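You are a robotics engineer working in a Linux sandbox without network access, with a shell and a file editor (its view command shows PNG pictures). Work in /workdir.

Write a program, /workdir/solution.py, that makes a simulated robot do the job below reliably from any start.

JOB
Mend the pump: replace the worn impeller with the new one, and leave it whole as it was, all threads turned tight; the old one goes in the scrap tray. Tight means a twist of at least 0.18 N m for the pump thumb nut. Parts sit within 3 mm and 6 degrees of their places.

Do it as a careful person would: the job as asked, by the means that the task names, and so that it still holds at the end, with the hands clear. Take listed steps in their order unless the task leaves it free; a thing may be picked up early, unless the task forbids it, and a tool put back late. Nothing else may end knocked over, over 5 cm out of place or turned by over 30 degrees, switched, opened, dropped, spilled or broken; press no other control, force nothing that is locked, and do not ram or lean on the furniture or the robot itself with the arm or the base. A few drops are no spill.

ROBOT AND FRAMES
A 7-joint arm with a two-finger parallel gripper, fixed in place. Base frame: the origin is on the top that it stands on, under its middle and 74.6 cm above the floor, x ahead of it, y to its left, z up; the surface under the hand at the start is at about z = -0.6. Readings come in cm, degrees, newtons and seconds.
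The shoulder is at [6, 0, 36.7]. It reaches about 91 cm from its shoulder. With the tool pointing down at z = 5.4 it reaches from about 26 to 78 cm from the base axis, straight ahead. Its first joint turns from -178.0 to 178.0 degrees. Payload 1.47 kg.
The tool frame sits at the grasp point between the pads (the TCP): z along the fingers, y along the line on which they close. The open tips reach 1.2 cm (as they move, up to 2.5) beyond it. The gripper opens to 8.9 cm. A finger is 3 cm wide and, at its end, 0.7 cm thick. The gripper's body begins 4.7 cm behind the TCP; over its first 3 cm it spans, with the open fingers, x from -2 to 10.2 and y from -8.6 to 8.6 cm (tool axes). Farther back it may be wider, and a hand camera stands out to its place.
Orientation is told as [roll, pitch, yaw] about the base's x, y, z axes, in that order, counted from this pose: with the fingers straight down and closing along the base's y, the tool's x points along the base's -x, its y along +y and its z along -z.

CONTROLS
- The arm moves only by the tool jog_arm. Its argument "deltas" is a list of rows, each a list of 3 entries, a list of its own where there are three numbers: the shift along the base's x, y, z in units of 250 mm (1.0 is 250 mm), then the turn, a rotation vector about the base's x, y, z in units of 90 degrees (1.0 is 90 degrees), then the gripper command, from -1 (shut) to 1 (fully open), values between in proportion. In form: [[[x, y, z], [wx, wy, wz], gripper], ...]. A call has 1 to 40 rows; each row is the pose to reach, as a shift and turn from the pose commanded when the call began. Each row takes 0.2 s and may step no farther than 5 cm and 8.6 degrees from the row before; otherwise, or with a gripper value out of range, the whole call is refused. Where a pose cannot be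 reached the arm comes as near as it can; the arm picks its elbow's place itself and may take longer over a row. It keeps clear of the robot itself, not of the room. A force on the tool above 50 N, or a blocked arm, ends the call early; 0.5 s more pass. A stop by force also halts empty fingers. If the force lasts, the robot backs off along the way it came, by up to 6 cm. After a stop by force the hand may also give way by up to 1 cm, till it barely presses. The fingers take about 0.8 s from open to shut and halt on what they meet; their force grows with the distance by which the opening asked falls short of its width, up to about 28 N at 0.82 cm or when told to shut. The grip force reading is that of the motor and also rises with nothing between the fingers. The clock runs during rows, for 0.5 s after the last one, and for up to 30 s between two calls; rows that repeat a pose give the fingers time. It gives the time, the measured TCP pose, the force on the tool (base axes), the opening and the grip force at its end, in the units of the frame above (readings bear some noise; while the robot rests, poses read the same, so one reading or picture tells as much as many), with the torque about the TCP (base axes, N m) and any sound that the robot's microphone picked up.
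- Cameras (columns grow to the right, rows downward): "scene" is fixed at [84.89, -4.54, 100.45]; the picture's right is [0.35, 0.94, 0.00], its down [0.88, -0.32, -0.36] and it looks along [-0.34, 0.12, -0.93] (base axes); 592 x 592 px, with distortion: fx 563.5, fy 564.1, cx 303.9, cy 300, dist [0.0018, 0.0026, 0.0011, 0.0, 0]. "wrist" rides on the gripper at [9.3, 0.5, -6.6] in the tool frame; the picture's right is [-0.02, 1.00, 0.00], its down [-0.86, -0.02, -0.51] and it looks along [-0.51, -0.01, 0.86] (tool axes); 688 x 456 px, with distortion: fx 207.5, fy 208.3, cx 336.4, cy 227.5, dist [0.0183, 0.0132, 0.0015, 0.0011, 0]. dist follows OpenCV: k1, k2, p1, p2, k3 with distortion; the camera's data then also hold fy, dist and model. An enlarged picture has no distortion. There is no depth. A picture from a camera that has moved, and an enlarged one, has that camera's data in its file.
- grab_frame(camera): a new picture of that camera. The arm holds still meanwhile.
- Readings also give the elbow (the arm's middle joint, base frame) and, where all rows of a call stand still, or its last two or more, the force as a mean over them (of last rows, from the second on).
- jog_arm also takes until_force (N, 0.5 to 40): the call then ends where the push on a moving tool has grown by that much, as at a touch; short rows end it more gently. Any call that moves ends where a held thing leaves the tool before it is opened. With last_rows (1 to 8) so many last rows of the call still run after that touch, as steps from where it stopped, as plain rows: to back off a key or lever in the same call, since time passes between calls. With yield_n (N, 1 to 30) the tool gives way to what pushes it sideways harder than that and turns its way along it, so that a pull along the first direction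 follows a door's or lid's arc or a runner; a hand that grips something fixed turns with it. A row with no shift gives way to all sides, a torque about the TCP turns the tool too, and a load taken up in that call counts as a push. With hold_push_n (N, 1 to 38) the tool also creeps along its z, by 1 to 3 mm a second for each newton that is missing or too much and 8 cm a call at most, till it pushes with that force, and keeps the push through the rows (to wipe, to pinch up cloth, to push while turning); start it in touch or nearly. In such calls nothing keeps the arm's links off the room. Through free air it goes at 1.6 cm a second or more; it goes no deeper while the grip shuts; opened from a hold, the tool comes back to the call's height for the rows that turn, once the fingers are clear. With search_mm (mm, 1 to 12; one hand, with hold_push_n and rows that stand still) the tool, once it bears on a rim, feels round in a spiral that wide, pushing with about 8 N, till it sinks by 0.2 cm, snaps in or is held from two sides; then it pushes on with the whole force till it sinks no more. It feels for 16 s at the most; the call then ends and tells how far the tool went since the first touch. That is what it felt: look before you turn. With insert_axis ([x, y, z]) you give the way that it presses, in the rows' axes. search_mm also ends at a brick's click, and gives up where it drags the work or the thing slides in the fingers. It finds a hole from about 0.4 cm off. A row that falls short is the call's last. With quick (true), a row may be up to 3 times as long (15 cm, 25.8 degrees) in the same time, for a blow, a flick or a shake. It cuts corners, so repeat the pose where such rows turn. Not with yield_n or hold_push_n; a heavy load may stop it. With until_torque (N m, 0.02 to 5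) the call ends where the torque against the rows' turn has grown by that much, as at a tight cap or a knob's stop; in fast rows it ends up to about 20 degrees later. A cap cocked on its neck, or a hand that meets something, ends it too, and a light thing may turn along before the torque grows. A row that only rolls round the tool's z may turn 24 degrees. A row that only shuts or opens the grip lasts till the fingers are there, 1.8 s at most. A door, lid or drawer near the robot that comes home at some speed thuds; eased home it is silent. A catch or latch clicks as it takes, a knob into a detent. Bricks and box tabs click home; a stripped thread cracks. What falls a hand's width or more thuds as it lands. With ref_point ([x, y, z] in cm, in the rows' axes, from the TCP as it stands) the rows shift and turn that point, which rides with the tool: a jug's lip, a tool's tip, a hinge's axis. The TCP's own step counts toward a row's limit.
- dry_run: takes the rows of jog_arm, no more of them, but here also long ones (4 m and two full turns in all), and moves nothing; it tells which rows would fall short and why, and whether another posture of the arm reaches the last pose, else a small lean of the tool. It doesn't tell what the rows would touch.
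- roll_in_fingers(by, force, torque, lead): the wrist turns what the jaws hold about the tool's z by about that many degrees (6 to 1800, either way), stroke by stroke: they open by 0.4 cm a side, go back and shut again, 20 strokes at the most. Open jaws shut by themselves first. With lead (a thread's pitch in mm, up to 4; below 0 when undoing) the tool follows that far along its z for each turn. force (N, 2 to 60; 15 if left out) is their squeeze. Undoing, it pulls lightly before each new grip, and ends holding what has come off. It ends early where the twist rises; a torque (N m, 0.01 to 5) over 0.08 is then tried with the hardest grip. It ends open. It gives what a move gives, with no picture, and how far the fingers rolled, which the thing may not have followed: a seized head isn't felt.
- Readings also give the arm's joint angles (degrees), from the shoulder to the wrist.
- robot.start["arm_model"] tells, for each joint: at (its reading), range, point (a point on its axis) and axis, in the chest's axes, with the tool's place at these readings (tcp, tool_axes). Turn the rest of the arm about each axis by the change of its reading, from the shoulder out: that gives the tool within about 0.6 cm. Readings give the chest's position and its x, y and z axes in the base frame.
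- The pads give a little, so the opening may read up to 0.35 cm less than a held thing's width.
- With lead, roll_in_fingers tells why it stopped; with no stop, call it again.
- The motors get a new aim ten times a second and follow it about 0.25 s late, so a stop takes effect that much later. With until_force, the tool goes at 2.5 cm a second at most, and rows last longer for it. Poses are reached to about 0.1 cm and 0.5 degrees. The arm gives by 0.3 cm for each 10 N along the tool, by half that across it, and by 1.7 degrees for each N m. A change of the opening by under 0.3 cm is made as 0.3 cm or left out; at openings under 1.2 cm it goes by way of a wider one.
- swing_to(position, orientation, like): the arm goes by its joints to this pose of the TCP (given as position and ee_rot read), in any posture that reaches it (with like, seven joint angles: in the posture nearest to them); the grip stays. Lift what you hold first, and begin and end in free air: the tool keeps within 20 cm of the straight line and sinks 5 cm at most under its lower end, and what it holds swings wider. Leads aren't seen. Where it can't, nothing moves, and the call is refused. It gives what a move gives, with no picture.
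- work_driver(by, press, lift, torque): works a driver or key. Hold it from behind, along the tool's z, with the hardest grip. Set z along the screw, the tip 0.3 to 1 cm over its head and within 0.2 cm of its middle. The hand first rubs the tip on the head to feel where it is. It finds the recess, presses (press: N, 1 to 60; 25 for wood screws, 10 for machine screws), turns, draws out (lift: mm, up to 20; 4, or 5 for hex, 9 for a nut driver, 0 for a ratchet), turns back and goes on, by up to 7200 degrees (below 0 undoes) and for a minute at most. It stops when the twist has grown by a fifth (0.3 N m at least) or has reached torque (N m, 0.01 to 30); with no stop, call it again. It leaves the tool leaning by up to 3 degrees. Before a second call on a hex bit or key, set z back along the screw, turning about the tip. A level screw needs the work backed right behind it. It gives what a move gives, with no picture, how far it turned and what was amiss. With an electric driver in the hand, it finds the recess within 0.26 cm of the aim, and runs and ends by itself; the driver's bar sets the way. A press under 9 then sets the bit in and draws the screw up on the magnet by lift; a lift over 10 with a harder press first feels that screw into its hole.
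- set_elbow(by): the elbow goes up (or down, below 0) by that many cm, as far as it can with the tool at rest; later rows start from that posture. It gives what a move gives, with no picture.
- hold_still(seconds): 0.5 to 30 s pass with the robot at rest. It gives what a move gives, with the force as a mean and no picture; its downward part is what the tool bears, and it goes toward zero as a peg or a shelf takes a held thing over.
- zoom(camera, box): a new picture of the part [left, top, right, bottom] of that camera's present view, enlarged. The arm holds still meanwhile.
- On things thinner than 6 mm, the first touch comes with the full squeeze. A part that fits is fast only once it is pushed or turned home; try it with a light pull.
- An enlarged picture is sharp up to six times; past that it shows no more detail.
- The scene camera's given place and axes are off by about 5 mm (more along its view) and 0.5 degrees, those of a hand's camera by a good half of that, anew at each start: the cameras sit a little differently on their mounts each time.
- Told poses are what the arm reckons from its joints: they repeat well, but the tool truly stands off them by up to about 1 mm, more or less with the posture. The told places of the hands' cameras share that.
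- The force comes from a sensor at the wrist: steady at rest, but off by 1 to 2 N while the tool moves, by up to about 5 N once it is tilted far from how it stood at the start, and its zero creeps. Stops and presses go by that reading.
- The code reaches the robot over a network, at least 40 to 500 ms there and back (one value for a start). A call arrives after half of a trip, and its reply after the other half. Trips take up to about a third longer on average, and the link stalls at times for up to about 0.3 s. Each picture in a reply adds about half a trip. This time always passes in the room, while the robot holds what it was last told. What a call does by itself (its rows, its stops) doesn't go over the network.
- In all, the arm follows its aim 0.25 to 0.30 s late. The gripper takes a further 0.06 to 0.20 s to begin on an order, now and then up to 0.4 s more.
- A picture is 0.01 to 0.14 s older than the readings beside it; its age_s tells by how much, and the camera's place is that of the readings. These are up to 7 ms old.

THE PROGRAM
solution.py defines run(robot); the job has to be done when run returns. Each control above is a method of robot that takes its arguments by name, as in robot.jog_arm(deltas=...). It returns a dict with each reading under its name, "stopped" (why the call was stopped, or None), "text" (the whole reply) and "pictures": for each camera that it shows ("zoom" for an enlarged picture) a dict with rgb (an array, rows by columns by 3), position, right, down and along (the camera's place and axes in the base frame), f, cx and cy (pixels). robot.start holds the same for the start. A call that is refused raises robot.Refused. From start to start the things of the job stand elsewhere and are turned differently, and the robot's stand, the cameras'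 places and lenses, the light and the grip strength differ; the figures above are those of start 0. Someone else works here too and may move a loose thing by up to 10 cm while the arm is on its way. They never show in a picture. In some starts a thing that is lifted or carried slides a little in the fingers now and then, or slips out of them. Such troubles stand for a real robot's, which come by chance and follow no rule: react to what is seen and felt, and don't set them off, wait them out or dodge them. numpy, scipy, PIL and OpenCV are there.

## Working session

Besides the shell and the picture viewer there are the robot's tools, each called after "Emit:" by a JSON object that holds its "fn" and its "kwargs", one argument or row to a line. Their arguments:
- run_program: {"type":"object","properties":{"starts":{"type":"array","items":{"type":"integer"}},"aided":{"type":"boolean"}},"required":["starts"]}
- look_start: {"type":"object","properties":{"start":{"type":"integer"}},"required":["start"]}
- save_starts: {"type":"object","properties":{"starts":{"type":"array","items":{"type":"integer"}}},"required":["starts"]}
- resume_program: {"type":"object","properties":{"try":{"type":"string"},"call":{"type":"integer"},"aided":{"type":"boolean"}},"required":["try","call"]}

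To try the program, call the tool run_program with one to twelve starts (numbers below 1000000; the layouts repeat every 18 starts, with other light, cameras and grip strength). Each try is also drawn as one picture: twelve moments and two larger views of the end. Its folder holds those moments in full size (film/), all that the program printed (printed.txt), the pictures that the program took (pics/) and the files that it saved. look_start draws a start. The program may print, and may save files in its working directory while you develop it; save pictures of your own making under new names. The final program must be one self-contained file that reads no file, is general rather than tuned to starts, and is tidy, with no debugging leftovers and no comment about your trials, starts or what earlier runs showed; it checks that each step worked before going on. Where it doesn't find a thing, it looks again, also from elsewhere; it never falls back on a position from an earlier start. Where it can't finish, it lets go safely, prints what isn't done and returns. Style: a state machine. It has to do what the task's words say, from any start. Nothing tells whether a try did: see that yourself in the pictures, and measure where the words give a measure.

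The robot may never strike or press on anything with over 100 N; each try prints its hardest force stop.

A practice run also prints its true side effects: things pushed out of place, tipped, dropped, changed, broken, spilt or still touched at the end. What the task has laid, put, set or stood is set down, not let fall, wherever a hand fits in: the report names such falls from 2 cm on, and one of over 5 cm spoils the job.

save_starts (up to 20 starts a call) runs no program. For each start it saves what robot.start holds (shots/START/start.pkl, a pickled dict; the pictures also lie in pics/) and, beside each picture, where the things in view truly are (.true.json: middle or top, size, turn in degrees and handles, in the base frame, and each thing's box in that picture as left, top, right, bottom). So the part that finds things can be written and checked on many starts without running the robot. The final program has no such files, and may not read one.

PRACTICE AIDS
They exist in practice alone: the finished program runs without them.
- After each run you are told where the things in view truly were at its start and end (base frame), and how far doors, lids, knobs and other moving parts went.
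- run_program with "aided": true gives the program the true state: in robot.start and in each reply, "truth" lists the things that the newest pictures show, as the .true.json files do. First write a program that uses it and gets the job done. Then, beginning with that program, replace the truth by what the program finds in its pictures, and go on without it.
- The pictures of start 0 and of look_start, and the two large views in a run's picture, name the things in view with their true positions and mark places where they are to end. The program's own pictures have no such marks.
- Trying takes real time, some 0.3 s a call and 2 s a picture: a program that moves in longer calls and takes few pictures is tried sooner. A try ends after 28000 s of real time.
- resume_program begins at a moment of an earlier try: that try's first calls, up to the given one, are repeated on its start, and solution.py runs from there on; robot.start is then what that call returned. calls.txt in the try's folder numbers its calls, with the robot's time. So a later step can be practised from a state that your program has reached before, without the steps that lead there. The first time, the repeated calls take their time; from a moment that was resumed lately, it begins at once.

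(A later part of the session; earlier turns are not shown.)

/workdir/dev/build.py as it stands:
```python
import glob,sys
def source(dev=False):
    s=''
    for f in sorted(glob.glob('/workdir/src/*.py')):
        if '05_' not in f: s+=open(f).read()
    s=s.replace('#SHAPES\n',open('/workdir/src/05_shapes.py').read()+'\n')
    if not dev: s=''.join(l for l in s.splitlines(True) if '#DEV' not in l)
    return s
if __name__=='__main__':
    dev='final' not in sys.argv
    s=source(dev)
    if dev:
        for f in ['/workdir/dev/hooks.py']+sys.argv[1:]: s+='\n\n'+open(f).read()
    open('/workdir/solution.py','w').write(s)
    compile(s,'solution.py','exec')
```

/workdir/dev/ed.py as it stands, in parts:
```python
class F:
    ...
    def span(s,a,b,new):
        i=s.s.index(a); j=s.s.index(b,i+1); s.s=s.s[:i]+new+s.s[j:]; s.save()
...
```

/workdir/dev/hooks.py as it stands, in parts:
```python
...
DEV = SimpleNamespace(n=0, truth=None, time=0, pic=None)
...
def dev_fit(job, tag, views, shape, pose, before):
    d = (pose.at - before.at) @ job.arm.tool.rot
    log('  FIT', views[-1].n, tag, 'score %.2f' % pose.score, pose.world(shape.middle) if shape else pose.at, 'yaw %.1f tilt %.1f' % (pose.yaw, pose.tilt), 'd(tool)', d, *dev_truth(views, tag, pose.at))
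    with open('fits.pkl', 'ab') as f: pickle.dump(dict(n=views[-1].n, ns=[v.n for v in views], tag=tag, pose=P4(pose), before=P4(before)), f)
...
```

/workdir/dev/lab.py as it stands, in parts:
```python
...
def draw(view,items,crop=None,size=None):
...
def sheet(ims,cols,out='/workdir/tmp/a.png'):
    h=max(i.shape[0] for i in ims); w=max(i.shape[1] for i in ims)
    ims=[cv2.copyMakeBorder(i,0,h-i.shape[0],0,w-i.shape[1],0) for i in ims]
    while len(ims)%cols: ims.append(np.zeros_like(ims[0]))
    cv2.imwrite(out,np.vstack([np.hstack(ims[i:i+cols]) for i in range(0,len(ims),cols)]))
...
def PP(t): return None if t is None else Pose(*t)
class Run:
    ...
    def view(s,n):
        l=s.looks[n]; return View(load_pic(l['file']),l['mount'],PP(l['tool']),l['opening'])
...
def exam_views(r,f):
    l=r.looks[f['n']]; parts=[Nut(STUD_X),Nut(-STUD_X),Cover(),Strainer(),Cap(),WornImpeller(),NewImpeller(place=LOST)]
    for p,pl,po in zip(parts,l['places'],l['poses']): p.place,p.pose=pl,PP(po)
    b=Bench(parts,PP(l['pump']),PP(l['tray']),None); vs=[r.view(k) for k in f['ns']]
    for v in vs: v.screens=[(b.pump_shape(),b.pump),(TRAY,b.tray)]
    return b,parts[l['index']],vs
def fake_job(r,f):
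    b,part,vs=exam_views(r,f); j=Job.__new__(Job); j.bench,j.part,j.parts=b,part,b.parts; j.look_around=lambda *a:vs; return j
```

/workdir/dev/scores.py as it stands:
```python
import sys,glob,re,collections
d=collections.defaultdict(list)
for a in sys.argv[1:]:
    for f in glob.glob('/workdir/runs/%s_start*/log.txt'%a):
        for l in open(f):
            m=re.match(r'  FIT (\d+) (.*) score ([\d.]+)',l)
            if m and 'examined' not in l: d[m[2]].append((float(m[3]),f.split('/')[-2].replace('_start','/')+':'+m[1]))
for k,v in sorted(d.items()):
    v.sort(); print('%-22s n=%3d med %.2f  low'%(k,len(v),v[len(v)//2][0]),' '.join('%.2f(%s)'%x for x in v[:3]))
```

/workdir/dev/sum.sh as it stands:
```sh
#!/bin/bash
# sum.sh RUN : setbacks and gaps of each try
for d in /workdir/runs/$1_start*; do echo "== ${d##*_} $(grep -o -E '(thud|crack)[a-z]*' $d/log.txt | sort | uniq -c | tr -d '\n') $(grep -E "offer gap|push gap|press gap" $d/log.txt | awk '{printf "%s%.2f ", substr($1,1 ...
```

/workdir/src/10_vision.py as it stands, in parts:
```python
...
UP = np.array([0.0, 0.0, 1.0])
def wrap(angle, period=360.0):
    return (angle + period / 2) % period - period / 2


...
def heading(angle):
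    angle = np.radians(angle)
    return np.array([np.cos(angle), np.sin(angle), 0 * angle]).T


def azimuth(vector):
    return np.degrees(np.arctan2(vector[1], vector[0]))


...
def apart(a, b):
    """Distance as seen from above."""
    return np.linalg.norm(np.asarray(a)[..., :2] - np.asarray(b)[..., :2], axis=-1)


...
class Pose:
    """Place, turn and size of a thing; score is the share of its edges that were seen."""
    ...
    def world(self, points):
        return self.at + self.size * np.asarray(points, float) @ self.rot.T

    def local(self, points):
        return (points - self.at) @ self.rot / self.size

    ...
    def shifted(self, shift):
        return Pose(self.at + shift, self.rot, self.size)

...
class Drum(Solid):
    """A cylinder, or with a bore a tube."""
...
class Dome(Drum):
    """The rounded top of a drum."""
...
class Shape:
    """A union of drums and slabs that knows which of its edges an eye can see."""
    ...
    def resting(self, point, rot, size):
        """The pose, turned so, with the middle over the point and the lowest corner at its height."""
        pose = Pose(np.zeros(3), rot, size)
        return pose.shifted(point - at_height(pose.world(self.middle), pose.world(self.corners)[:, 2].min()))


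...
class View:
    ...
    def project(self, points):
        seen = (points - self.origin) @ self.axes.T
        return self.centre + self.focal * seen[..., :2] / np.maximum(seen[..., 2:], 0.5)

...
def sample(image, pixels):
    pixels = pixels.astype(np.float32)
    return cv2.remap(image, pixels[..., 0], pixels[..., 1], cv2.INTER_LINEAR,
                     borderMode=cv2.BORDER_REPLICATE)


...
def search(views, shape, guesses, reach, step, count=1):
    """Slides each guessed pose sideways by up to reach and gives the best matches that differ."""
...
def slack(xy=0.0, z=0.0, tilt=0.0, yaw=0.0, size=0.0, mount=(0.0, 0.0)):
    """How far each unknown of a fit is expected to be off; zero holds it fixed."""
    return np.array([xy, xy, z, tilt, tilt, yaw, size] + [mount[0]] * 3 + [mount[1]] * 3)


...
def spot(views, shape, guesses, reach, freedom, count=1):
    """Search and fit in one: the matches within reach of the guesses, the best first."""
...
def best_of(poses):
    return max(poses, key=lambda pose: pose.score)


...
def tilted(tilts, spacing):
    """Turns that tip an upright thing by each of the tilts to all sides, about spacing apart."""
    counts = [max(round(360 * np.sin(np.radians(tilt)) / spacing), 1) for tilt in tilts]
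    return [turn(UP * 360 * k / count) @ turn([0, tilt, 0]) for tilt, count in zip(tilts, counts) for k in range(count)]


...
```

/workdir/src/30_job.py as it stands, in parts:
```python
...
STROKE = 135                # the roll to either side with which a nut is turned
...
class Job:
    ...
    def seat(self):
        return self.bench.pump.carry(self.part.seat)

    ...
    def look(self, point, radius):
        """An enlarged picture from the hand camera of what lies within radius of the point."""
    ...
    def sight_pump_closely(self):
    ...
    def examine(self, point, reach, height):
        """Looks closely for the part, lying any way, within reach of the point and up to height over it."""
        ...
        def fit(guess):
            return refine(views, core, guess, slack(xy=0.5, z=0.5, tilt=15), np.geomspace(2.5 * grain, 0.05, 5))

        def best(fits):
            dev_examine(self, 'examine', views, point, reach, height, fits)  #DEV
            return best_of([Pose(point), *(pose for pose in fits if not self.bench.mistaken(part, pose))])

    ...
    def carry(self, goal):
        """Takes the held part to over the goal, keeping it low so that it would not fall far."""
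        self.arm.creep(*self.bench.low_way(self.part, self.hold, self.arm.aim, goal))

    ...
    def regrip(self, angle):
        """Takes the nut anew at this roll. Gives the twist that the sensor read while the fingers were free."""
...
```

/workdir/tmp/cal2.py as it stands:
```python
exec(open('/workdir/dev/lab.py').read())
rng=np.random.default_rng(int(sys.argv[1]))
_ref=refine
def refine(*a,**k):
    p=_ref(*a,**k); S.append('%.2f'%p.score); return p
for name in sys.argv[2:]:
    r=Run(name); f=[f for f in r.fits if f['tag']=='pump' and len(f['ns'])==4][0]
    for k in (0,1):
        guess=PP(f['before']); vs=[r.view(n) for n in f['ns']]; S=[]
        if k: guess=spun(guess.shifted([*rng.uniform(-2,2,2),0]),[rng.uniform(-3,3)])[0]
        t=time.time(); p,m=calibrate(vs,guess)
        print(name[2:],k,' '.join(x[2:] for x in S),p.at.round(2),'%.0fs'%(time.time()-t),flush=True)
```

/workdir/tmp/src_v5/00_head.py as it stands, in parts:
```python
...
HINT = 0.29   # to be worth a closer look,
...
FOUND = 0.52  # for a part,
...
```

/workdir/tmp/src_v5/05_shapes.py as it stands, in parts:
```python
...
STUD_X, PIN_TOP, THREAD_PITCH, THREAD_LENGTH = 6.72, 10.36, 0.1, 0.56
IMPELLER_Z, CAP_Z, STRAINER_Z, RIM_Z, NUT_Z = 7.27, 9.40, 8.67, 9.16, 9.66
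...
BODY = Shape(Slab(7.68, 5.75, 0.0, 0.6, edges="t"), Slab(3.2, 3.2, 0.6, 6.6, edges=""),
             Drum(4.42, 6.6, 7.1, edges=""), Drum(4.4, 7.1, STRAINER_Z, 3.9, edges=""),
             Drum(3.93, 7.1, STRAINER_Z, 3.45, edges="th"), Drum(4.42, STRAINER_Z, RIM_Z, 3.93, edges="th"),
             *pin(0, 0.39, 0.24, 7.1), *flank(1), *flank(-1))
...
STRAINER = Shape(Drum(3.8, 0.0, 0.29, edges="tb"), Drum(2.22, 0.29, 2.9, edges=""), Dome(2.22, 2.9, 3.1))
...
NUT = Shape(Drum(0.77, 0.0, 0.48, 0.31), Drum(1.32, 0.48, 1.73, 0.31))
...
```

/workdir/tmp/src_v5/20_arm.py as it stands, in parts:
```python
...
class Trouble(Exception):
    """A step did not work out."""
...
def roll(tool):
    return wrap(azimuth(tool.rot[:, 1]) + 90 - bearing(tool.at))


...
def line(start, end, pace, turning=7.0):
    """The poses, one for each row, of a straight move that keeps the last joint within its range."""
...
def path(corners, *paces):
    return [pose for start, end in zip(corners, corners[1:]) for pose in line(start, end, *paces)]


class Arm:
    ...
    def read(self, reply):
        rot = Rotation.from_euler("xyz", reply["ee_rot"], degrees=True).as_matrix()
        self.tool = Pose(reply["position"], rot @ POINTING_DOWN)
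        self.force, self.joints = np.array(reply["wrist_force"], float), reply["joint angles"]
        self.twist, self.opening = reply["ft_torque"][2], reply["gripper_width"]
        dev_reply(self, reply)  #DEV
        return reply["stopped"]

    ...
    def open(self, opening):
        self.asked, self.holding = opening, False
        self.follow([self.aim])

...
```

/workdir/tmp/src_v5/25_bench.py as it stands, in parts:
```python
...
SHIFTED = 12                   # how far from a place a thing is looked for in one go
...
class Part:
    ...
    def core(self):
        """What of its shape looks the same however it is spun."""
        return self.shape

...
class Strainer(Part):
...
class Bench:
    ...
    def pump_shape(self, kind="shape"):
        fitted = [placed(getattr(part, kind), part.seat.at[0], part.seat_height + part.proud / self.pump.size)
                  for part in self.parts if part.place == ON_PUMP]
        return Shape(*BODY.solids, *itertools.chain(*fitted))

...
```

```bash
cd /workdir && python3 - <<'E'
import sys; sys.path.insert(0,'dev'); from ed import F
f=F('30')
f.span('''    def sight_pump_closely''','''    def sight_tray''','''    def sight_pump_closely(self):
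        """The same from where the hand is about to work, which cancels most of the arm's own error."""
        bench, shape, freedom = self.bench, self.bench.pump_shape(), slack(xy=0.2, yaw=0.5)
        views = [self.look(bench.pump.world(UP * RIM_Z), 9)]
        pose = refine(views, shape, bench.pump, freedom)
        if pose.score < FOUND:
            pose = best_of([pose, *spot(views, shape, [bench.pump], 1.5, freedom)])
        dev_fit(self, 'pump near', views, None, pose, bench.pump)  #DEV
        if pose.score < HINT:
            raise Trouble("the pump has moved")
        bench.pump = pose

''')
E
python3 dev/build.py; cp -r src tmp/src_v6; OMP_NUM_THREADS=1 python3 tmp/cal2.py 1 026_start55 026_start66; cat > tmp/t.py <<'E'
exec(open('/workdir/dev/lab.py').read())
for name,ns in (('026_start55',(107,302,325,477,591,631,647,663,1304,1657)),('026_start66',None),('026_start80',None)):
    r=Run(name)
    for f in r.fits:
        if f['tag']!='tile' or (ns and f['n'] not in ns): continue
        b,part,views=exam_views(r,f); place=f['point']; t=time.time()
        guesses = [part.core.resting(place + UP * z, rot, b.pump.size) for z in (0, 0.6) for rot in tilted((0, *part.sides, 180), 15)]
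        hints = spot(views, part.core, guesses, SHIFTED, slack(xy=0.5, z=0.3, tilt=8), 24)
        print(name,f['n'],part.name,['%.2f'%h.score for h in hints[:4]],['%.2f'%h[3] for h in f['fits'][:4]],'%.1f'%apart(hints[0].at,f['fits'][0][0]),'%.0fs'%(time.time()-t))
E
python3 tmp/t.py
```

```text
6_start55 0 82 84 80 80 83 83 80 80 80 [47.91 20.09 -1.17] 14s
6_start55 1 83 83 80 80 83 83 80 80 80 [47.91 20.09 -1.17] 14s
6_start66 0 84 85 82 82 84 85 81 82 79 [45.2   3.7  -0.35] 14s
6_start66 1 84 84 81 82 84 85 81 82 79 [45.2   3.7  -0.35] 14s
026_start55 107 thumb nut ['0.76', '0.43', '0.26', '0.26'] ['0.76', '0.43', '0.26', '0.26'] 0.0 7s
026_start55 302 new impeller ['0.82', '0.42', '0.15', '0.15'] ['0.81', '0.38', '0.15', '0.14'] 0.0 5s
026_start55 325 new impeller ['0.79', '0.39', '0.16', '0.15'] ['0.79', '0.35', '0.16', '0.15'] 0.0 5s
026_start55 477 cover ['0.70', '0.21', '0.20', '0.19'] ['0.70', '0.21', '0.20', '0.18'] 0.0 14s
026_start55 591 thumb nut ['0.77', '0.44', '0.26', '0.26'] ['0.76', '0.43', '0.26', '0.25'] 0.0 7s
026_start55 631 thumb nut ['0.28', '0.27', '0.25', '0.24'] ['0.27', '0.25', '0.24', '0.23'] 14.4 7s
026_start55 647 thumb nut ['0.26', '0.21', '0.20', '0.20'] ['0.26', '0.20', '0.20', '0.20'] 0.0 7s
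026_start55 663 thumb nut ['0.22', '0.21', '0.21', '0.20'] ['0.21', '0.21', '0.21', '0.20'] 17.8 7s
026_start55 1304 thumb nut ['0.47', '0.29', '0.29', '0.26'] ['0.46', '0.29', '0.28', '0.26'] 0.0 7s
026_start55 1657 thumb nut ['0.46', '0.29', '0.27', '0.26'] ['0.44', '0.29', '0.27', '0.27'] 0.0 7s
026_start66 256 new impeller ['0.81', '0.35', '0.20', '0.19'] ['0.79', '0.34', '0.19', '0.19'] 0.0 5s
026_start66 292 new impeller ['0.77', '0.32', '0.18', '0.18'] ['0.78', '0.32', '0.17', '0.17'] 0.0 5s
026_start66 402 strainer ['0.85', '0.30', '0.28', '0.26'] ['0.84', '0.29', '0.27', '0.26'] 0.0 6s
026_start80 97 thumb nut ['0.79', '0.44', '0.30', '0.26'] ['0.78', '0.44', '0.29', '0.26'] 0.0 6s
026_start80 191 thumb nut ['0.80', '0.47', '0.28', '0.26'] ['0.80', '0.48', '0.28', '0.27'] 0.0 7s
026_start80 302 new impeller ['0.82', '0.59', '0.29', '0.28'] ['0.82', '0.59', '0.28', '0.28'] 0.0 5s
```

Emit:
{"fn": "run_program", "kwargs": {
  "starts": [73,91,75,76,81,83,86,88,107,110,114,120]
}}

```text
start 73: the program ran to its end; ended at 1109 s after 553 calls; force stops 0; side effects: none; picture: runs/027_start73/film.png
truly, at the start (base frame, cm): drain pump middle [48.0, 20.8, 4.5], turned 0.0 degrees; new impeller middle [25.5, 17.9, 0.3], turned -142.0 degrees; lint strainer middle [48.0, 20.1, 9.6], turned 0.0 degrees; pump cover middle [48.0, 20.1, 11.6], turned 0.0 degrees; pump thumb nut middle [41.1, 20.1, 9.9], turned 0.0 degrees; pump thumb nut middle [54.8, 20.0, 9.9], turned 0.0 degrees; drainer scrap top [66.3, 27.8, -0.4], turned 10.0 degrees
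truly, at the end (base frame, cm): 
1 lines; The pump is mended and the worn impeller lies in the scrap tray.

start 91: the program ran to its end; ended at 1387 s after 634 calls; force stops 0; side effects: none; picture: runs/027_start91/film.png
truly, at the start (base frame, cm): 
truly, at the end (base frame, cm): 
4 lines; The pump is mended and the worn impeller lies in the scrap tray.

start 75: the program ran to its end; ended at 1112 s after 540 calls; force stops 0; side effects: none; picture: runs/027_start75/film.png
truly, at the start (base frame, cm): drain pump middle [51.5, 30.2, 4.3], turned 130.0 degrees; new impeller middle [73.4, 21.2, 1.0], turned -105.0 degrees; lint strainer middle [52.1, 30.7, 9.2], turned 130.0 degrees; pump cover middle [52.1, 30.7, 11.1], turned 130.0 degrees; pump thumb nut middle [56.3, 25.7, 9.6], turned -130.0 degrees; pump thumb nut middle [47.8, 35.7, 9.5], turned 1.0 degrees; drainer scrap top [31.3, 31.2, -0.4], turned 152.0 degrees; pump leaflet middle [52.7, -8.8, 12.5], turned 174.0 degrees; scrap tray middle [31.3, 31.2, 0.7], turned 152.0 degrees
truly, at the end (base frame, cm): drain pump middle [51.4, 30.0, 4.3], turned 130.0 degrees; lint strainer middle [52.1, 30.5, 9.2], turned 131.0 degrees; pump cover middle [52.0, 30.4, 11.1], turned 130.0 degrees; pump thumb nut middle [56.2, 25.4, 9.4], turned -4.0 degrees; pump thumb nut middle [47.8, 35.5, 9.4], turned 132.0 degrees; worn impeller middle [31.3, 31.3, 0.7], turned 135.0 degrees; drainer scrap top [31.3, 31.2, -0.4], turned 152.0 degrees; scrap tray middle [31.3, 31.2, 0.7], turned 152.0 degrees; spare part board middle [72.5, 23.6, -0.4], turned 175.0 degrees; pump leaflet middle [52.7, -8.8, 12.5], turned 174.0 degrees
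1 lines; The pump is mended and the worn impeller lies in the scrap tray.

start 76: the program ran to its end; ended at 1114 s after 556 calls; force stops 0; side effects: none; picture: runs/027_start76/film.png
truly, at the start (base frame, cm): drain pump middle [41.0, 11.5, 4.5], turned -16.0 degrees; new impeller middle [19.3, 14.2, 1.0], turned 18.0 degrees; lint strainer middle [40.8, 10.7, 9.6], turned -16.0 degrees; pump cover middle [40.8, 10.7, 11.7], turned -16.0 degrees; pump thumb nut middle [34.2, 12.6, 9.9], turned -16.0 degrees; pump thumb nut middle [47.4, 8.8, 10.1], turned 136.0 degrees; drainer scrap top [63.6, 17.3, -0.4], turned 4.0 degrees; pump leaflet middle [42.8, 52.3, 12.5], turned -3.0 degrees; spare part board middle [22.9, 15.0, -0.4], turned 4.0 degrees
truly, at the end (base frame, cm): drain pump middle [40.8, 11.4, 4.5], turned -15.0 degrees; lint strainer middle [40.7, 10.6, 9.6], turned -16.0 degrees; pump cover middle [40.7, 10.6, 11.7], turned -15.0 degrees; pump thumb nut middle [34.0, 12.4, 9.9], turned 166.0 degrees; pump thumb nut middle [47.3, 8.8, 9.9], turned -175.0 degrees; worn impeller middle [63.6, 17.1, 0.7], turned -15.0 degrees; drainer scrap top [63.6, 17.3, -0.4], turned 4.0 degrees; spare part board middle [22.9, 15.0, -0.4], turned 4.0 degrees; scrap tray middle [63.6, 17.3, 0.7], turned 4.0 degrees
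3 lines; The pump is mended and the worn impeller lies in the scrap tray.

start 81: the program ran to its end; ended at 1170 s after 571 calls; force stops 0; side effects: none; picture: runs/027_start81/film.png
truly, at the start (base frame, cm): drain pump middle [40.6, 2.6, 4.7], turned 34.0 degrees; new impeller middle [22.2, 10.2, 1.4], turned 42.0 degrees; lint strainer middle [41.0, 2.0, 9.5], turned 34.0 degrees; pump cover middle [41.0, 2.0, 11.4], turned 34.0 degrees; pump thumb nut middle [35.6, -1.6, 10.0], turned 131.0 degrees; pump thumb nut middle [46.4, 5.6, 10.0], turned 78.0 degrees; drainer scrap top [62.6, 11.0, 0.1], turned 18.0 degrees; scrap tray middle [62.6, 11.0, 1.2], turned 18.0 degrees; spare part board middle [21.9, 11.0, 0.1], turned 2.0 degrees; pump leaflet middle [43.7, 47.6, 12.9], turned -3.0 degrees
truly, at the end (base frame, cm): drain pump middle [40.4, 2.6, 4.7], turned 35.0 degrees; lint strainer middle [41.0, 2.0, 9.5], turned 34.0 degrees; pump cover middle [40.9, 1.9, 11.4], turned 35.0 degrees; pump thumb nut middle [35.5, -1.8, 9.8], turned -116.0 degrees; pump thumb nut middle [46.1, 5.7, 9.8], turned -166.0 degrees; worn impeller middle [62.6, 10.9, 1.1], turned 43.0 degrees; drainer scrap top [62.6, 11.0, 0.1], turned 18.0 degrees; spare part board middle [21.9, 11.0, 0.1], turned 2.0 degrees; scrap tray middle [62.6, 11.0, 1.2], turned 18.0 degrees
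2 lines; The pump is mended and the worn impeller lies in the scrap tray.

start 83: the program ran to its end; ended at 1121 s after 537 calls; force stops 0; side effects: none; picture: runs/027_start83/film.png
truly, at the start (base frame, cm): drain pump middle [46.8, 28.6, 4.9], turned 36.0 degrees; new impeller middle [32.4, 15.6, 1.7], turned 178.0 degrees; lint strainer middle [47.2, 28.0, 9.8], turned 36.0 degrees; pump cover middle [47.2, 28.0, 11.7], turned 36.0 degrees; pump thumb nut middle [41.9, 24.2, 10.1], turned 36.0 degrees; pump thumb nut middle [52.5, 31.9, 10.1], turned 36.0 degrees; drainer scrap top [76.9, 15.6, 0.3], turned -1.0 degrees; spare part board middle [28.2, 19.2, 0.3], turned -1.0 degrees; pump leaflet middle [49.4, 56.8, 13.2], turned -4.0 degrees; purple t-shirt middle [4.3, 57.1, 3.2], its own corners (two of the hem, then the upper outer ends) [[4.4, 50.9, 0.1], [4.7, 56.3, 0.1], [14.6, 59.8, 0.0], [-3.0, 52.3, 0.0]], the middle of its top edge [6.2, 66.1, 0.3], 19% lying open
truly, at the end (base frame, cm): drain pump middle [46.8, 28.6, 4.9], turned 36.0 degrees; lint strainer middle [47.4, 28.0, 9.8], turned 37.0 degrees; pump cover middle [47.2, 28.0, 11.7], turned 36.0 degrees; pump thumb nut middle [41.9, 24.2, 10.1], turned -101.0 degrees; pump thumb nut middle [52.5, 31.8, 10.1], turned -100.0 degrees; worn impeller middle [77.0, 15.6, 1.3], turned 15.0 degrees; drainer scrap top [76.9, 15.6, 0.3], turned -1.0 degrees; spare part board middle [28.2, 19.2, 0.3], turned -1.0 degrees; pump leaflet middle [49.4, 56.8, 13.2], turned -4.0 degrees
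1 lines; The pump is mended and the worn impeller lies in the scrap tray.

start 86: the program ran to its end; ended at 1140 s after 511 calls; force stops 0; side effects: none; picture: runs/027_start86/film.png
truly, at the start (base frame, cm): drain pump middle [51.5, 17.8, 4.8], turned 53.0 degrees; new impeller middle [19.9, 23.9, 1.5], turned 123.0 degrees; lint strainer middle [52.1, 17.3, 9.7], turned 53.0 degrees; pump cover middle [52.1, 17.3, 11.7], turned 53.0 degrees; pump thumb nut middle [48.1, 12.0, 10.2], turned 21.0 degrees; pump thumb nut middle [56.1, 22.7, 10.0], turned 53.0 degrees; drainer scrap top [70.3, 31.2, 0.1], turned 6.0 degrees; spare part board middle [22.4, 22.2, 0.0], turned 12.0 degrees; pump leaflet middle [37.5, 64.0, 12.9], turned 7.0 degrees
truly, at the end (base frame, cm): drain pump middle [51.2, 17.8, 4.8], turned 54.0 degrees; lint strainer middle [51.9, 17.3, 9.7], turned 54.0 degrees; pump cover middle [51.8, 17.3, 11.7], turned 54.0 degrees; pump thumb nut middle [47.9, 12.0, 10.0], turned 80.0 degrees; pump thumb nut middle [55.7, 22.7, 10.0], turned -161.0 degrees; worn impeller middle [69.4, 30.9, 1.1], turned 58.0 degrees; drainer scrap top [70.3, 31.2, 0.1], turned 6.0 degrees; spare part board middle [22.4, 22.2, 0.0], turned 12.0 degrees; scrap tray middle [70.3, 31.2, 1.2], turned 6.0 degrees
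1 lines; The pump is mended and the worn impeller lies in the scrap tray.

start 88: the program ran to its end; ended at 911 s after 471 calls; force stops 0; side effects: none; picture: runs/027_start88/film.png
truly, at the start (base frame, cm): drain pump middle [41.9, 20.2, 4.1], turned 89.0 degrees; new impeller middle [25.4, 27.6, 0.9], turned -78.0 degrees; lint strainer middle [42.6, 20.2, 9.0], turned 89.0 degrees; pump cover middle [42.6, 20.2, 10.9], turned 89.0 degrees; pump thumb nut middle [42.5, 13.6, 9.4], turned 96.0 degrees; pump thumb nut middle [42.8, 26.7, 9.4], turned 6.0 degrees; drainer scrap top [60.7, 26.6, -0.5], turned -42.0 degrees; scrap tray middle [60.7, 26.6, 0.6], turned -42.0 degrees
truly, at the end (base frame, cm): drain pump middle [42.0, 20.3, 4.1], turned 88.0 degrees; lint strainer middle [42.9, 20.2, 9.0], turned 88.0 degrees; pump cover middle [42.8, 20.3, 10.9], turned 88.0 degrees; pump thumb nut middle [42.5, 13.7, 9.3], turned -70.0 degrees; pump thumb nut middle [43.0, 26.8, 9.3], turned -48.0 degrees; worn impeller middle [60.7, 26.5, 0.5], turned 91.0 degrees; drainer scrap top [60.7, 26.6, -0.5], turned -42.0 degrees; spare part board middle [23.4, 23.1, -0.5], turned 18.0 degrees; scrap tray middle [60.7, 26.6, 0.6], turned -42.0 degrees
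1 lines; The pump is mended and the worn impeller lies in the scrap tray.

start 107: the program ran to its end; ended at 1006 s after 486 calls; force stops 0; side effects: none; picture: runs/027_start107/film.png
truly, at the start (base frame, cm): drain pump middle [44.7, 18.1, 4.8], turned 38.0 degrees; new impeller middle [29.2, 11.4, 1.5], turned -22.0 degrees; lint strainer middle [45.2, 17.5, 9.7], turned 38.0 degrees; pump cover middle [45.2, 17.5, 11.7], turned 38.0 degrees; pump thumb nut middle [40.0, 13.4, 10.1], turned -172.0 degrees; pump thumb nut middle [50.4, 21.6, 10.1], turned 119.0 degrees; drainer scrap top [67.7, 18.1, 0.1], turned 14.0 degrees; purple t-shirt middle [1.0, 54.3, 2.9], its own corners (two of the hem, then the upper outer ends) [[1.3, 48.1, -0.2], [1.5, 53.5, -0.1], [11.3, 57.4, -0.2], [-6.1, 49.3, -0.2]], the middle of its top edge [2.7, 63.4, 0.1], 19% lying open; pump leaflet middle [49.3, 55.1, 13.0], turned -2.0 degrees; spare part board middle [25.5, 12.7, 0.1], turned 9.0 degrees
truly, at the end (base frame, cm): drain pump middle [44.6, 18.1, 4.8], turned 38.0 degrees; lint strainer middle [45.1, 17.6, 9.7], turned 39.0 degrees; pump cover middle [45.1, 17.6, 11.7], turned 38.0 degrees; pump thumb nut middle [39.8, 13.4, 10.0], turned 111.0 degrees; pump thumb nut middle [50.2, 21.6, 10.0], turned -146.0 degrees; worn impeller middle [67.9, 18.1, 1.1], turned 31.0 degrees; drainer scrap top [67.7, 18.1, 0.1], turned 14.0 degrees; spare part board middle [25.5, 12.7, 0.1], turned 9.0 degrees; scrap tray middle [67.7, 18.1, 1.2], turned 14.0 degrees
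1 lines; The pump is mended and the worn impeller lies in the scrap tray.

start 110: the program ran to its end; ended at 1154 s after 527 calls; force stops 0; side effects: none; picture: runs/027_start110/film.png
truly, at the start (base frame, cm): drain pump middle [43.6, 19.5, 5.0], turned 13.0 degrees; new impeller middle [23.2, 16.3, 1.6], turned 52.0 degrees; lint strainer middle [43.8, 18.8, 10.0], turned 13.0 degrees; pump cover middle [43.8, 18.8, 12.0], turned 13.0 degrees; pump thumb nut middle [37.2, 17.2, 10.4], turned -89.0 degrees; pump thumb nut middle [50.4, 20.3, 10.3], turned 13.0 degrees; drainer scrap top [69.7, 20.2, 0.2], turned 3.0 degrees; spare part board middle [23.4, 20.2, 0.2], turned -7.0 degrees; pump leaflet middle [42.8, 56.0, 13.1], turned -1.0 degrees
truly, at the end (base frame, cm): drain pump middle [43.5, 19.4, 5.0], turned 13.0 degrees; lint strainer middle [43.8, 18.7, 10.0], turned 13.0 degrees; pump cover middle [43.8, 18.6, 12.0], turned 14.0 degrees; pump thumb nut middle [37.1, 17.1, 10.3], turned -117.0 degrees; pump thumb nut middle [50.3, 20.2, 10.3], turned -115.0 degrees; worn impeller middle [69.5, 20.2, 1.3], turned -4.0 degrees; drainer scrap top [69.7, 20.2, 0.2], turned 3.0 degrees; spare part board middle [23.4, 20.2, 0.2], turned -7.0 degrees; scrap tray middle [69.7, 20.2, 1.3], turned 3.0 degrees
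2 lines; The pump is mended and the worn impeller lies in the scrap tray.

start 114: the program ran to its end; ended at 2298 s after 969 calls; force stops 0; side effects: none; picture: runs/027_start114/film.png
truly, at the start (base frame, cm): drain pump middle [38.5, 19.4, 4.6], turned -60.0 degrees; new impeller middle [20.4, 19.0, 1.2], turned 100.0 degrees; lint strainer middle [37.8, 19.0, 9.7], turned -60.0 degrees; pump cover middle [37.8, 19.0, 11.7], turned -60.0 degrees; pump thumb nut middle [34.4, 24.9, 10.0], turned -60.0 degrees; pump thumb nut middle [41.2, 13.1, 10.2], turned -100.0 degrees; drainer scrap top [59.6, 19.2, -0.2], turned 30.0 degrees; spare part board middle [16.2, 17.0, -0.2], turned 17.0 degrees; scrap tray middle [59.6, 19.2, 0.9], turned 30.0 degrees
truly, at the end (base frame, cm): drain pump middle [38.2, 19.3, 4.6], turned -61.0 degrees; lint strainer middle [37.6, 18.8, 9.7], turned -60.0 degrees; pump cover middle [37.6, 18.8, 11.7], turned -61.0 degrees; pump thumb nut middle [34.2, 24.8, 10.0], turned 142.0 degrees; pump thumb nut middle [40.9, 13.0, 10.0], turned -74.0 degrees; worn impeller middle [59.6, 19.4, 0.9], turned -75.0 degrees; drainer scrap top [59.6, 19.2, -0.2], turned 30.0 degrees; spare part board middle [16.2, 17.0, -0.2], turned 17.0 degrees; scrap tray middle [59.6, 19.2, 0.9], turned 30.0 degrees; pump leaflet middle [31.2, 54.8, 12.6], turned 5.0 degrees
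2 lines; The pump is mended and the worn impeller lies in the scrap tray.

start 120: the program ran to its end; ended at 1253 s after 563 calls; force stops 0; side effects: none; picture: runs/027_start120/film.png
truly, at the start (base frame, cm): drain pump middle [44.8, 4.5, 4.4], turned 32.0 degrees; new impeller middle [20.4, 7.8, 1.0], turned -123.0 degrees; pump cover middle [45.2, 3.8, 11.6], turned 32.0 degrees; pump thumb nut middle [39.3, 0.1, 9.9], turned 32.0 degrees; pump thumb nut middle [51.1, 7.4, 9.9], turned 32.0 degrees; drainer scrap top [69.5, 8.9, -0.5], turned -36.0 degrees; pump leaflet middle [47.2, 46.8, 12.4], turned -5.0 degrees; spare part board middle [20.9, 10.9, -0.5], turned -20.0 degrees; scrap tray middle [69.5, 8.9, 0.6], turned -36.0 degrees
truly, at the end (base frame, cm): drain pump middle [44.8, 4.5, 4.4], turned 32.0 degrees; lint strainer middle [45.4, 3.8, 9.6], turned 32.0 degrees; pump cover middle [45.3, 3.8, 11.6], turned 32.0 degrees; pump thumb nut middle [39.4, 0.1, 9.9], turned -177.0 degrees; pump thumb nut middle [51.1, 7.5, 9.9], turned -146.0 degrees; worn impeller middle [69.6, 8.9, 0.6], turned 44.0 degrees; drainer scrap top [69.5, 8.9, -0.5], turned -36.0 degrees; spare part board middle [20.9, 10.9, -0.5], turned -20.0 degrees; scrap tray middle [69.5, 8.9, 0.6], turned -36.0 degrees
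1 lines; The pump is mended and the worn impeller lies in the scrap tray.
```

```bash
cd /workdir && dev/sum.sh 027; python3 dev/scores.py 027 | cut -c1-100 | grep -E "low 0\.[0-6]"; for s in 114 120 86; do echo "== $s swings $(grep -c swing_to runs/027_start$s/log.txt)"; done; grep -E "STATE|TROUBLE|examined|TILE|GRASP" runs/027_start114/log.txt | awk '/TROUBLE/{c=1} c' | sed -E 's/d\(tool\).*//' | cut -c1-110 | awk 'NR<14 || /score 0\.[3-9]/ || /\] 0\.[3-9]/' | head -40
```

```text
== start107  of2.68 pu-0.15 of0.19 pu0.16 pr-0.06 of-0.01 of0.02 of0.43 of0.43  tw 0.31/12 0.36/8 
== start110  of2.83 pu-0.09 of0.19 pu0.09 pr-0.01 of-0.02 of0.02 of0.40 of0.43  tw 0.31/5 0.34/6 
1 strainer in fetch: it is no longer where it was.
== start114  of2.63 pu-0.24 of0.20 pu0.19 pr-0.05 of0.03 of0.02 of0.64 of0.69  tw 0.34/5 0.35/3 
1 thumb nut in offer: it slipped out of the fingers.
== start120  of-0.09 pu-0.12 of0.20 pu0.18 pr-0.02 of-0.02 of-0.07 of0.49 of0.45  tw 0.32/5 0.26/16 
== start73  of2.75 pu-0.27 of0.22 pu0.06 pr-0.04 of-0.02 of-0.05 of0.56 of0.53  tw 0.33/4 0.37/6 
== start75  of2.61 pu-0.32 of0.15 pu0.07 pr-0.07 of-0.01 of-0.06 of0.51 of0.47  tw 0.3/6 0.36/7 
== start76  of2.75 pu-0.33 of0.14 pu0.13 pr-0.06 of-0.10 of-0.04 of0.42 of0.44  tw 0.36/5 0.32/2 
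1 new impeller in fetch: it is no longer where it was.
1 thumb nut in offer: it slipped out of the fingers.
== start81  of-0.15 pu-0.26 of0.12 pu0.02 pr-0.05 of-0.04 of-0.05 of0.53 of0.57  tw 0.31/4 0.31/7 
1 thumb nut in offer: it slipped out of the fingers.
== start83  of2.67 pu-0.21 of0.22 pu0.20 pr-0.07 of-0.03 of0.02 of0.48 of0.54  tw 0.34/6 0.3/12 
== start86  of2.72 pu-0.25 of0.28 pu0.14 pr-0.10 of0.00 of0.02 of0.53 of0.53  tw 0.32/5 0.33/5 
== start88  of2.65 pu-0.19 of0.19 pu0.18 pr-0.07 of-0.04 of-0.02 of0.46 of0.43  tw 0.39/6 0.3/6 
== start91       1 thud of2.75 pu-0.23 of0.08 pu-0.05 pr-0.06 of-0.11 of-0.06 of0.62 of0.57  tw 0.34/5 0.32/6 
1 thumb nut in park: it slipped out of the fingers.
1 cover in park: it bears too early.
1 cover in offer: it has turned in the fingers.
cover held             n= 26 med 0.86  low 0.62(027/91:443) 0.78(027/88:335) 0.79(027/107:345)
new impeller lying     n= 13 med 0.90  low 0.09(027/76:289) 0.81(027/81:293) 0.89(027/107:249)
pump                   n= 98 med 0.85  low 0.61(027/81:20) 0.64(027/114:968) 0.69(027/88:470)
pump near              n=217 med 0.76  low 0.54(027/73:478) 0.55(027/110:460) 0.55(027/73:23)
strainer lying         n= 25 med 0.86  low 0.05(027/110:346) 0.75(027/107:173) 0.77(027/120:186)
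strainer seated        n= 24 med 0.84  low 0.58(027/110:384) 0.63(027/83:376) 0.65(027/75:390)
tray                   n= 24 med 0.88  low 0.62(027/110:18) 0.63(027/91:18) 0.63(027/91:630)
tray near              n= 13 med 0.83  low 0.64(027/91:310) 0.78(027/75:230) 0.79(027/110:240)
== 114 swings 19
== 120 swings 2
== 86 swings 3
TROUBLE offer thumb nut it slipped out of the fingers
STATE regroup thumb nut call 450 t 941.6
STATE choose thumb nut call 453 t 945.9
STATE locate thumb nut call 453 t 945.9
  TILE 462 [26.86 27.4  -0.59] 0.65/t0[22.6 30.8 -0.2]x 0.64/t180[22.6 30.8  0.3]
  FIT 470 thumb nut examined score 0.69 [22.58 30.79  0.28] yaw -180.0 tilt 179.6 
STATE retrieve thumb nut call 470 t 988.2
GRASP 263.757 [21.67 31.24  2.23] roll -89.655 lean 55.0 span 2.662 middle in tool [-1.   -0.    1.94] axis [-
STATE choose thumb nut call 479 t 1023.7
STATE park thumb nut call 479 t 1023.7
STATE choose thumb nut call 489 t 1048.1
STATE locate thumb nut call 489 t 1048.1
  TILE 498 [19.64 32.79 -0.59] 0.43/t90[19.8 32.6  0.6] 0.32/t90[19.3 32.7  0.6]
  FIT 506 thumb nut examined score 0.39 [19.29 32.75  0.68] yaw 69.2 tilt 89.7 
  TILE 672 [55.64 14.79 -0.59] 0.31/t172[59.6 19.2  1. ]x 0.29/t101[43.8 23.3  0.7]
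  TILE 853 [28.64 41.79 -0.59] 0.47/t89[19.8 32.5  0.6] 0.38/t91[19.3 32.6  0.6]
  FIT 862 thumb nut examined score 0.67 [19.75 32.62  0.67] yaw -18.6 tilt 90.1 
  TILE 890 [19.56 32.88 -0.59] 0.78/t1[19.7 32.9  0.3] 0.44/t179[19.7 32.9  0.7]
  FIT 898 thumb nut examined score 0.71 [19.72 32.95  0.29] yaw -163.9 tilt 0.7 
```

```bash
cd /workdir && grep -h twists runs/027_start{120,107,83}/log.txt runs/026_start89/log.txt | cut -c1-130; n=$(grep -n twists runs/027_start120/log.txt | tail -1 | cut -d: -f1); sed -n "$((n-17)),$((n+6))p" runs/027_start120/log.txt | sed -E 's/ J \[.*//; s/stopped in row ([0-9]+).*/STOP\1/' | cut -c1-140; cat > tmp/t.py <<'E'
exec(open('/workdir/dev/lab.py').read())
ims=[]
for name,n in (('027_start110',384),('027_start83',376)):
    r=Run(name); f=[f for f in r.fits if f['n']==n][0]; v=r.view(n); p=PP(f['pose']); b=PP(f['before']); v.screens=[(BODY,PP(r.looks[n]['pump']))]
    q=spot([v],STRAINER,[b],0.4,slack(xy=0.2,z=0.3))[0]
    print(p.at-b.at,p.score,q.at-b.at,q.score); ims.append(draw(v,[(STRAINER,p)],1.2,300))
r=Run('027_start114'); f=[f for f in r.fits if f['n']==506][-1]
for n in f['ns'][:2]: ims.append(draw(r.view(n),[(NUT,PP(f['pose']))],2.0,300))
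sheet(ims,4)
E
python3 tmp/t.py
```

```text
twists [0.   0.14 0.17 0.27 0.32]
twists [ 0.    0.04  0.17  0.22  0.24  0.19  0.17  0.16  0.13  0.09  0.04  0.03 -0.06  0.24  0.26]
twists [ 0.    0.15  0.1   0.08  0.02 -0.01  0.01  0.24  0.29  0.29  0.31]
twists [0.   0.11 0.11 0.13 0.13 0.28 0.14 0.36]
twists [0.   0.2  0.22 0.25 0.29 0.34]
twists [ 0.    0.06  0.01 -0.06  0.09  0.09  0.15  0.19  0.2   0.23  0.3 ]
twists [0.   0.21 0.19 0.28 0.31]
twists [ 0.   -0.03  0.1   0.03  0.15  0.29  0.15  0.33]
   . 537 1210.9 spin<regrip [51.2, 7.48, 12.11] [-0.3, -0.1, -35.4] F [0.1, 0.2, 0.3] T 0.0 w 3.67
   . 538 1212.5 open<grip [51.12, 7.43, 12.1] [-0.4, 0.0, -35.7] F [-1.1, -1.3, 0.7] T 0.0 w 2.75
   . 539 1216.4 spin<tighten [51.02, 7.4, 12.1] [-0.3, -0.1, -133.5] F [-0.2, 0.6, 0.1] T -0.1 w 2.75 STOP13
   . 540 1217.7 spin<tighten [51.02, 7.41, 12.1] [-0.3, -0.1, -135.7] F [0.0, 1.1, 0.1] T 0.04 w 2.75
   . 541 1219.0 spin<tighten [51.02, 7.41, 12.1] [-0.2, -0.1, -137.9] F [0.4, 0.2, 0.1] T 0.17 w 2.75
   . 542 1220.4 spin<tighten [51.01, 7.42, 12.1] [-0.2, -0.1, -140.4] F [0.2, 0.1, 0.3] T 0.22 w 2.75
   . 543 1221.8 spin<tighten [51.02, 7.42, 12.1] [-0.2, -0.1, -142.7] F [0.4, 0.7, 0.0] T 0.24 w 2.75
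   . 544 1223.1 spin<tighten [51.01, 7.42, 12.09] [-0.2, -0.1, -145.3] F [-0.2, 0.8, 0.5] T 0.19 w 2.75
   . 545 1224.5 spin<tighten [51.02, 7.43, 12.09] [-0.2, -0.1, -148.0] F [0.5, 0.7, 0.1] T 0.17 w 2.75
   . 546 1225.8 spin<tighten [51.03, 7.44, 12.09] [-0.2, -0.1, -150.7] F [0.7, 0.4, 0.3] T 0.16 w 2.72
   . 547 1227.2 spin<tighten [51.02, 7.44, 12.09] [-0.2, -0.1, -153.2] F [0.3, 0.4, -0.1] T 0.13 w 2.72
   . 548 1228.5 spin<tighten [51.02, 7.44, 12.08] [-0.2, -0.1, -155.5] F [0.1, 0.9, 0.3] T 0.09 w 2.72
   . 549 1229.9 spin<tighten [51.07, 7.47, 12.06] [-0.1, -0.2, -158.1] F [0.1, -1.3, 0.2] T 0.04 w 2.68
   . 550 1231.2 spin<tighten [51.09, 7.48, 12.06] [-0.1, -0.1, -160.5] F [0.7, 0.1, 0.3] T 0.03 w 2.65
   . 551 1232.7 spin<tighten [51.08, 7.47, 12.06] [-0.1, -0.2, -163.2] F [0.0, 0.8, 0.3] T -0.06 w 2.59
   . 552 1234.1 spin<tighten [51.09, 7.48, 12.06] [-0.1, -0.2, -165.2] F [0.2, 0.5, 0.1] T 0.24 w 2.56
   . 553 1235.4 spin<tighten [51.09, 7.48, 12.06] [-0.1, -0.2, -167.6] F [0.6, -0.2, 0.2] T 0.26 w 2.56
twists [ 0.    0.04  0.17  0.22  0.24  0.19  0.17  0.16  0.13  0.09  0.04  0.03 -0.06  0.24  0.26]
   . 554 1237.0 open<release [51.09, 7.48, 12.05] [-0.1, -0.2, -168.2] F [0.3, 0.4, 0.0] T 0.01 w 3.47
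STATE check_seat thumb nut call 554 t 1237.0
   . 555 1238.3 arrive<move [51.08, 7.49, 14.77] [-0.3, -0.3, -168.3] F [0.0, 0.3, 0.2] T 0.0 w 3.47
  FIT 556 pump near score 0.63 [45.22  3.86 -0.92] yaw 32.0 tilt 0.0 d(tool) [-0.03 -0.04  0.  ]
  FIT 557 thumb nut seated score 0.96 [51.05  7.52  9.87] yaw 32.0 tilt 0.0 d(tool) [-0.05  0.    0.05]
STATE choose thumb nut call 557 t 1238.3
[ 0.069  0.01  -0.065] 0.57994634 [ 0.085  0.017 -0.05 ] 0.6240942
[ 0.045 -0.066 -0.114] 0.6269003 [ 0.046 -0.067 -0.112] 0.6380308
```

View /workdir/tmp/a.png

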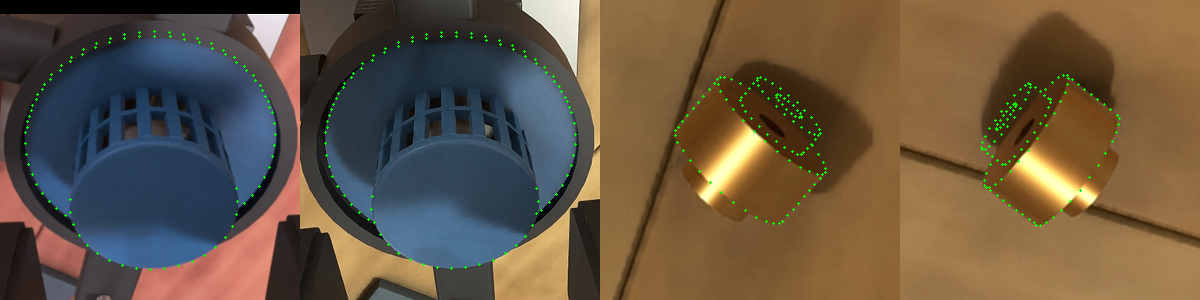

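```bash
cd /workdir && python3 - <<'E'
import sys; sys.path.insert(0,'dev'); from ed import F
f=F('30')
f.rep('''        turns = [pose.rot @ rot for rot in tilted((0, 90, 180), 90)]
        pose = best([fit(fit(Pose(pose.world(core.middle) - size * rot @ core.middle, rot, size))) for rot in turns])
''','''        turns = [pose.rot @ rot for rot in tilted((0, 90, 180), 90)]
        guesses = [Pose(pose.world(core.middle) - size * rot @ core.middle, rot, size) for rot in turns]
        guesses += [search(views, core, [guess], 0.7, grain)[0] for guess in guesses]
        pose = best([fit(fit(guess)) for guess in guesses])
''')
f.rep('''            if roll(arm.aim) < 30 - STROKE:
                idle = self.regrip(0)
            twists = [0.0]
            while len(twists) < 15 and''','''            if roll(arm.aim) < 50 - STROKE:
                idle = self.regrip(0)
            # The fingers may ride over the nut's corners before they bite on its flats.
            twists = [0.0]
            while len(twists) < 22 and''')
E
cat > tmp/t.py <<'E'
exec(open('/workdir/dev/lab.py').read())
S2=Shape(Drum(3.8, 0.0, 0.29, edges="t"), Drum(2.22, 0.29, 2.9, edges=""), Dome(2.22, 2.9, 3.1))
import os; res={}
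for name in sorted(os.listdir('/workdir/runs')):
    if name[:3] not in ('026','027') or name=='026_start55': continue
    r=Run(name)
    for f in r.fits:
        l=r.looks[f['n']]; kind=None
        if f['tag']=='strainer seated': kind='true'
        elif f['tag']=='pump near' and l['part']=='shaft cap' and l['hold'] is None: kind='absent'
        elif f['tag'] in('strainer lying','strainer held') and f['pose'][3]>0.5:
            v=r.view(f['n']); res.setdefault(f['tag'],[]).append([f['pose'][3],spot([v],S2,[PP(f['before'])],0.8,slack(xy=0.3,z=0.2 if 'held' in f['tag'] else 0.01))[0].score])
        if not kind: continue
        v=r.view(f['n']); pump=PP(l['pump']); v.screens=[(BODY,pump)]; seat=pump.carry(Strainer().seat)
        res.setdefault(kind,[]).append([best_of(refine([v], sh, seat.shifted(UP * z), slack(xy=0.03, z=0.3)) for z in np.arange(0, PIN_TOP - STRAINER_Z, 0.3)).score for sh in (STRAINER,S2)])
for k,v in res.items():
    v=np.sort(v,axis=0).round(2); print(k,len(v),'tb',v[:3,0],v[-3:,0],'t',v[:3,1],v[-3:,1])
E
(OMP_NUM_THREADS=1 python3 tmp/t.py > tmp/c1.txt 2>&1 &); cat > tmp/t2.py <<'E'
exec(open('/workdir/dev/lab.py').read())
for name,ns in (('027_start114',(470,506,862)),('026_start55',(2097,3746,5343,1376,639,607,703)),('024_start3',(502,468)),('023_start3',(16,)),('024_start9',(324,))):
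    r=Run(name)
    for n in ns:
        f=[f for f in r.fits if f['n']==n]; old=PP(f[-1]['pose']); f=f[0]; t=time.time(); j=fake_job(r,f); p=j.examine(f['point'],f['reach'],f['height'])
        print('%.2f %.2f d%.1f t%.0f/%.0f %s %s:%d %.0fs'%(p.score,old.score,np.linalg.norm(p.at-old.at),p.tilt,old.tilt,j.part.name,name,n,time.time()-t),flush=True)
E
OMP_NUM_THREADS=1 python3 tmp/t2.py; cat tmp/c1.txt
```

```text
0.69 0.69 d0.0 t180/180 thumb nut 027_start114:470 13s
0.67 0.39 d2.2 t90/90 thumb nut 027_start114:506 14s
0.67 0.67 d0.0 t90/90 thumb nut 027_start114:862 13s
0.54 0.31 d2.3 t90/91 thumb nut 026_start55:2097 13s
0.23 0.20 d0.0 t35/35 thumb nut 026_start55:3746 13s
0.58 0.21 d1.1 t90/37 thumb nut 026_start55:5343 13s
0.49 0.47 d0.0 t89/89 thumb nut 026_start55:1376 13s
0.27 0.24 d0.0 t70/70 thumb nut 026_start55:639 13s
0.24 0.23 d0.0 t45/46 thumb nut 026_start55:607 16s
0.21 0.21 d1.7 t84/76 thumb nut 026_start55:703 12s
0.66 0.66 d0.0 t90/90 thumb nut 024_start3:502 12s
0.71 0.72 d0.0 t180/180 thumb nut 024_start3:468 12s
0.72 0.73 d0.0 t139/139 cover 023_start3:16 14s
0.75 0.74 d0.0 t1/1 shaft cap 024_start9:324 8s
true 46 tb [0.58 0.63 0.65] [0.92 0.93 0.95] t [0.69 0.76 0.81] [1. 1. 1.]
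strainer lying 46 tb [0.73 0.75 0.77] [0.94 0.95 0.96] t [0.71 0.77 0.85] [0.97 0.97 0.97]
absent 46 tb [0.48 0.48 0.5 ] [0.73 0.74 0.74] t [0.5  0.51 0.52] [0.83 0.85 0.89]
strainer held 46 tb [0.87 0.87 0.87] [0.98 0.98 0.99] t [0.65 0.69 0.7 ] [0.99 0.99 1.  ]
```

```bash
cd /workdir && cp -r src tmp/src_v7 && cat > tmp/t.py <<'E'
exec(open('/workdir/dev/lab.py').read())
ims=[]; A=np.arange(0,360,0.3); Z=np.arange(3.1,0.2,-0.03)
for name in ('027_start110','027_start83','027_start75'):
    r=Run(name)
    for f in [f for f in r.fits if f['tag']=='strainer seated'][:1]+[f for f in r.fits if f['tag']=='strainer held'][-1:]:
        v=r.view(f['n']); p=PP(f['pose']); P=2.2*heading(A)[None]+Z[:,None,None]*UP
        im=sample(v.rgb,v.project(p.world(P))); e=p.local(v.origin); vis=((e-P)*heading(A)).sum(-1)>0
        ims.append(np.ascontiguousarray(np.clip(1.6*im*vis[...,None],0,255)[:,:,::-1].astype('u1')))
        for a in range(0,360,90): cv2.line(ims[-1],(int(a/.3),0),(int(a/.3),12),(0,255,0),1)
        g=im.mean(2)[10:40].mean(0); w=np.clip(np.cos(np.radians(wrap(A-azimuth(e))*1.5)),0,1)*(abs(wrap(A-azimuth(e)))<60); g=(g-np.average(g,weights=w))*w
        c=[(g*np.exp(1j*n*np.radians(A))).sum() for n in range(40)]; n=8+np.abs(c[8:]).argmax(); print(f['tag'],n,'%.1f'%(np.degrees(np.angle(c[n]))/n))
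sheet(ims,1)
E
python3 tmp/t.py
```

```text
strainer seated 18 0.3
strainer held 18 -0.4
strainer seated 18 0.0
strainer held 18 0.7
strainer seated 18 0.2
strainer held 18 0.4
```

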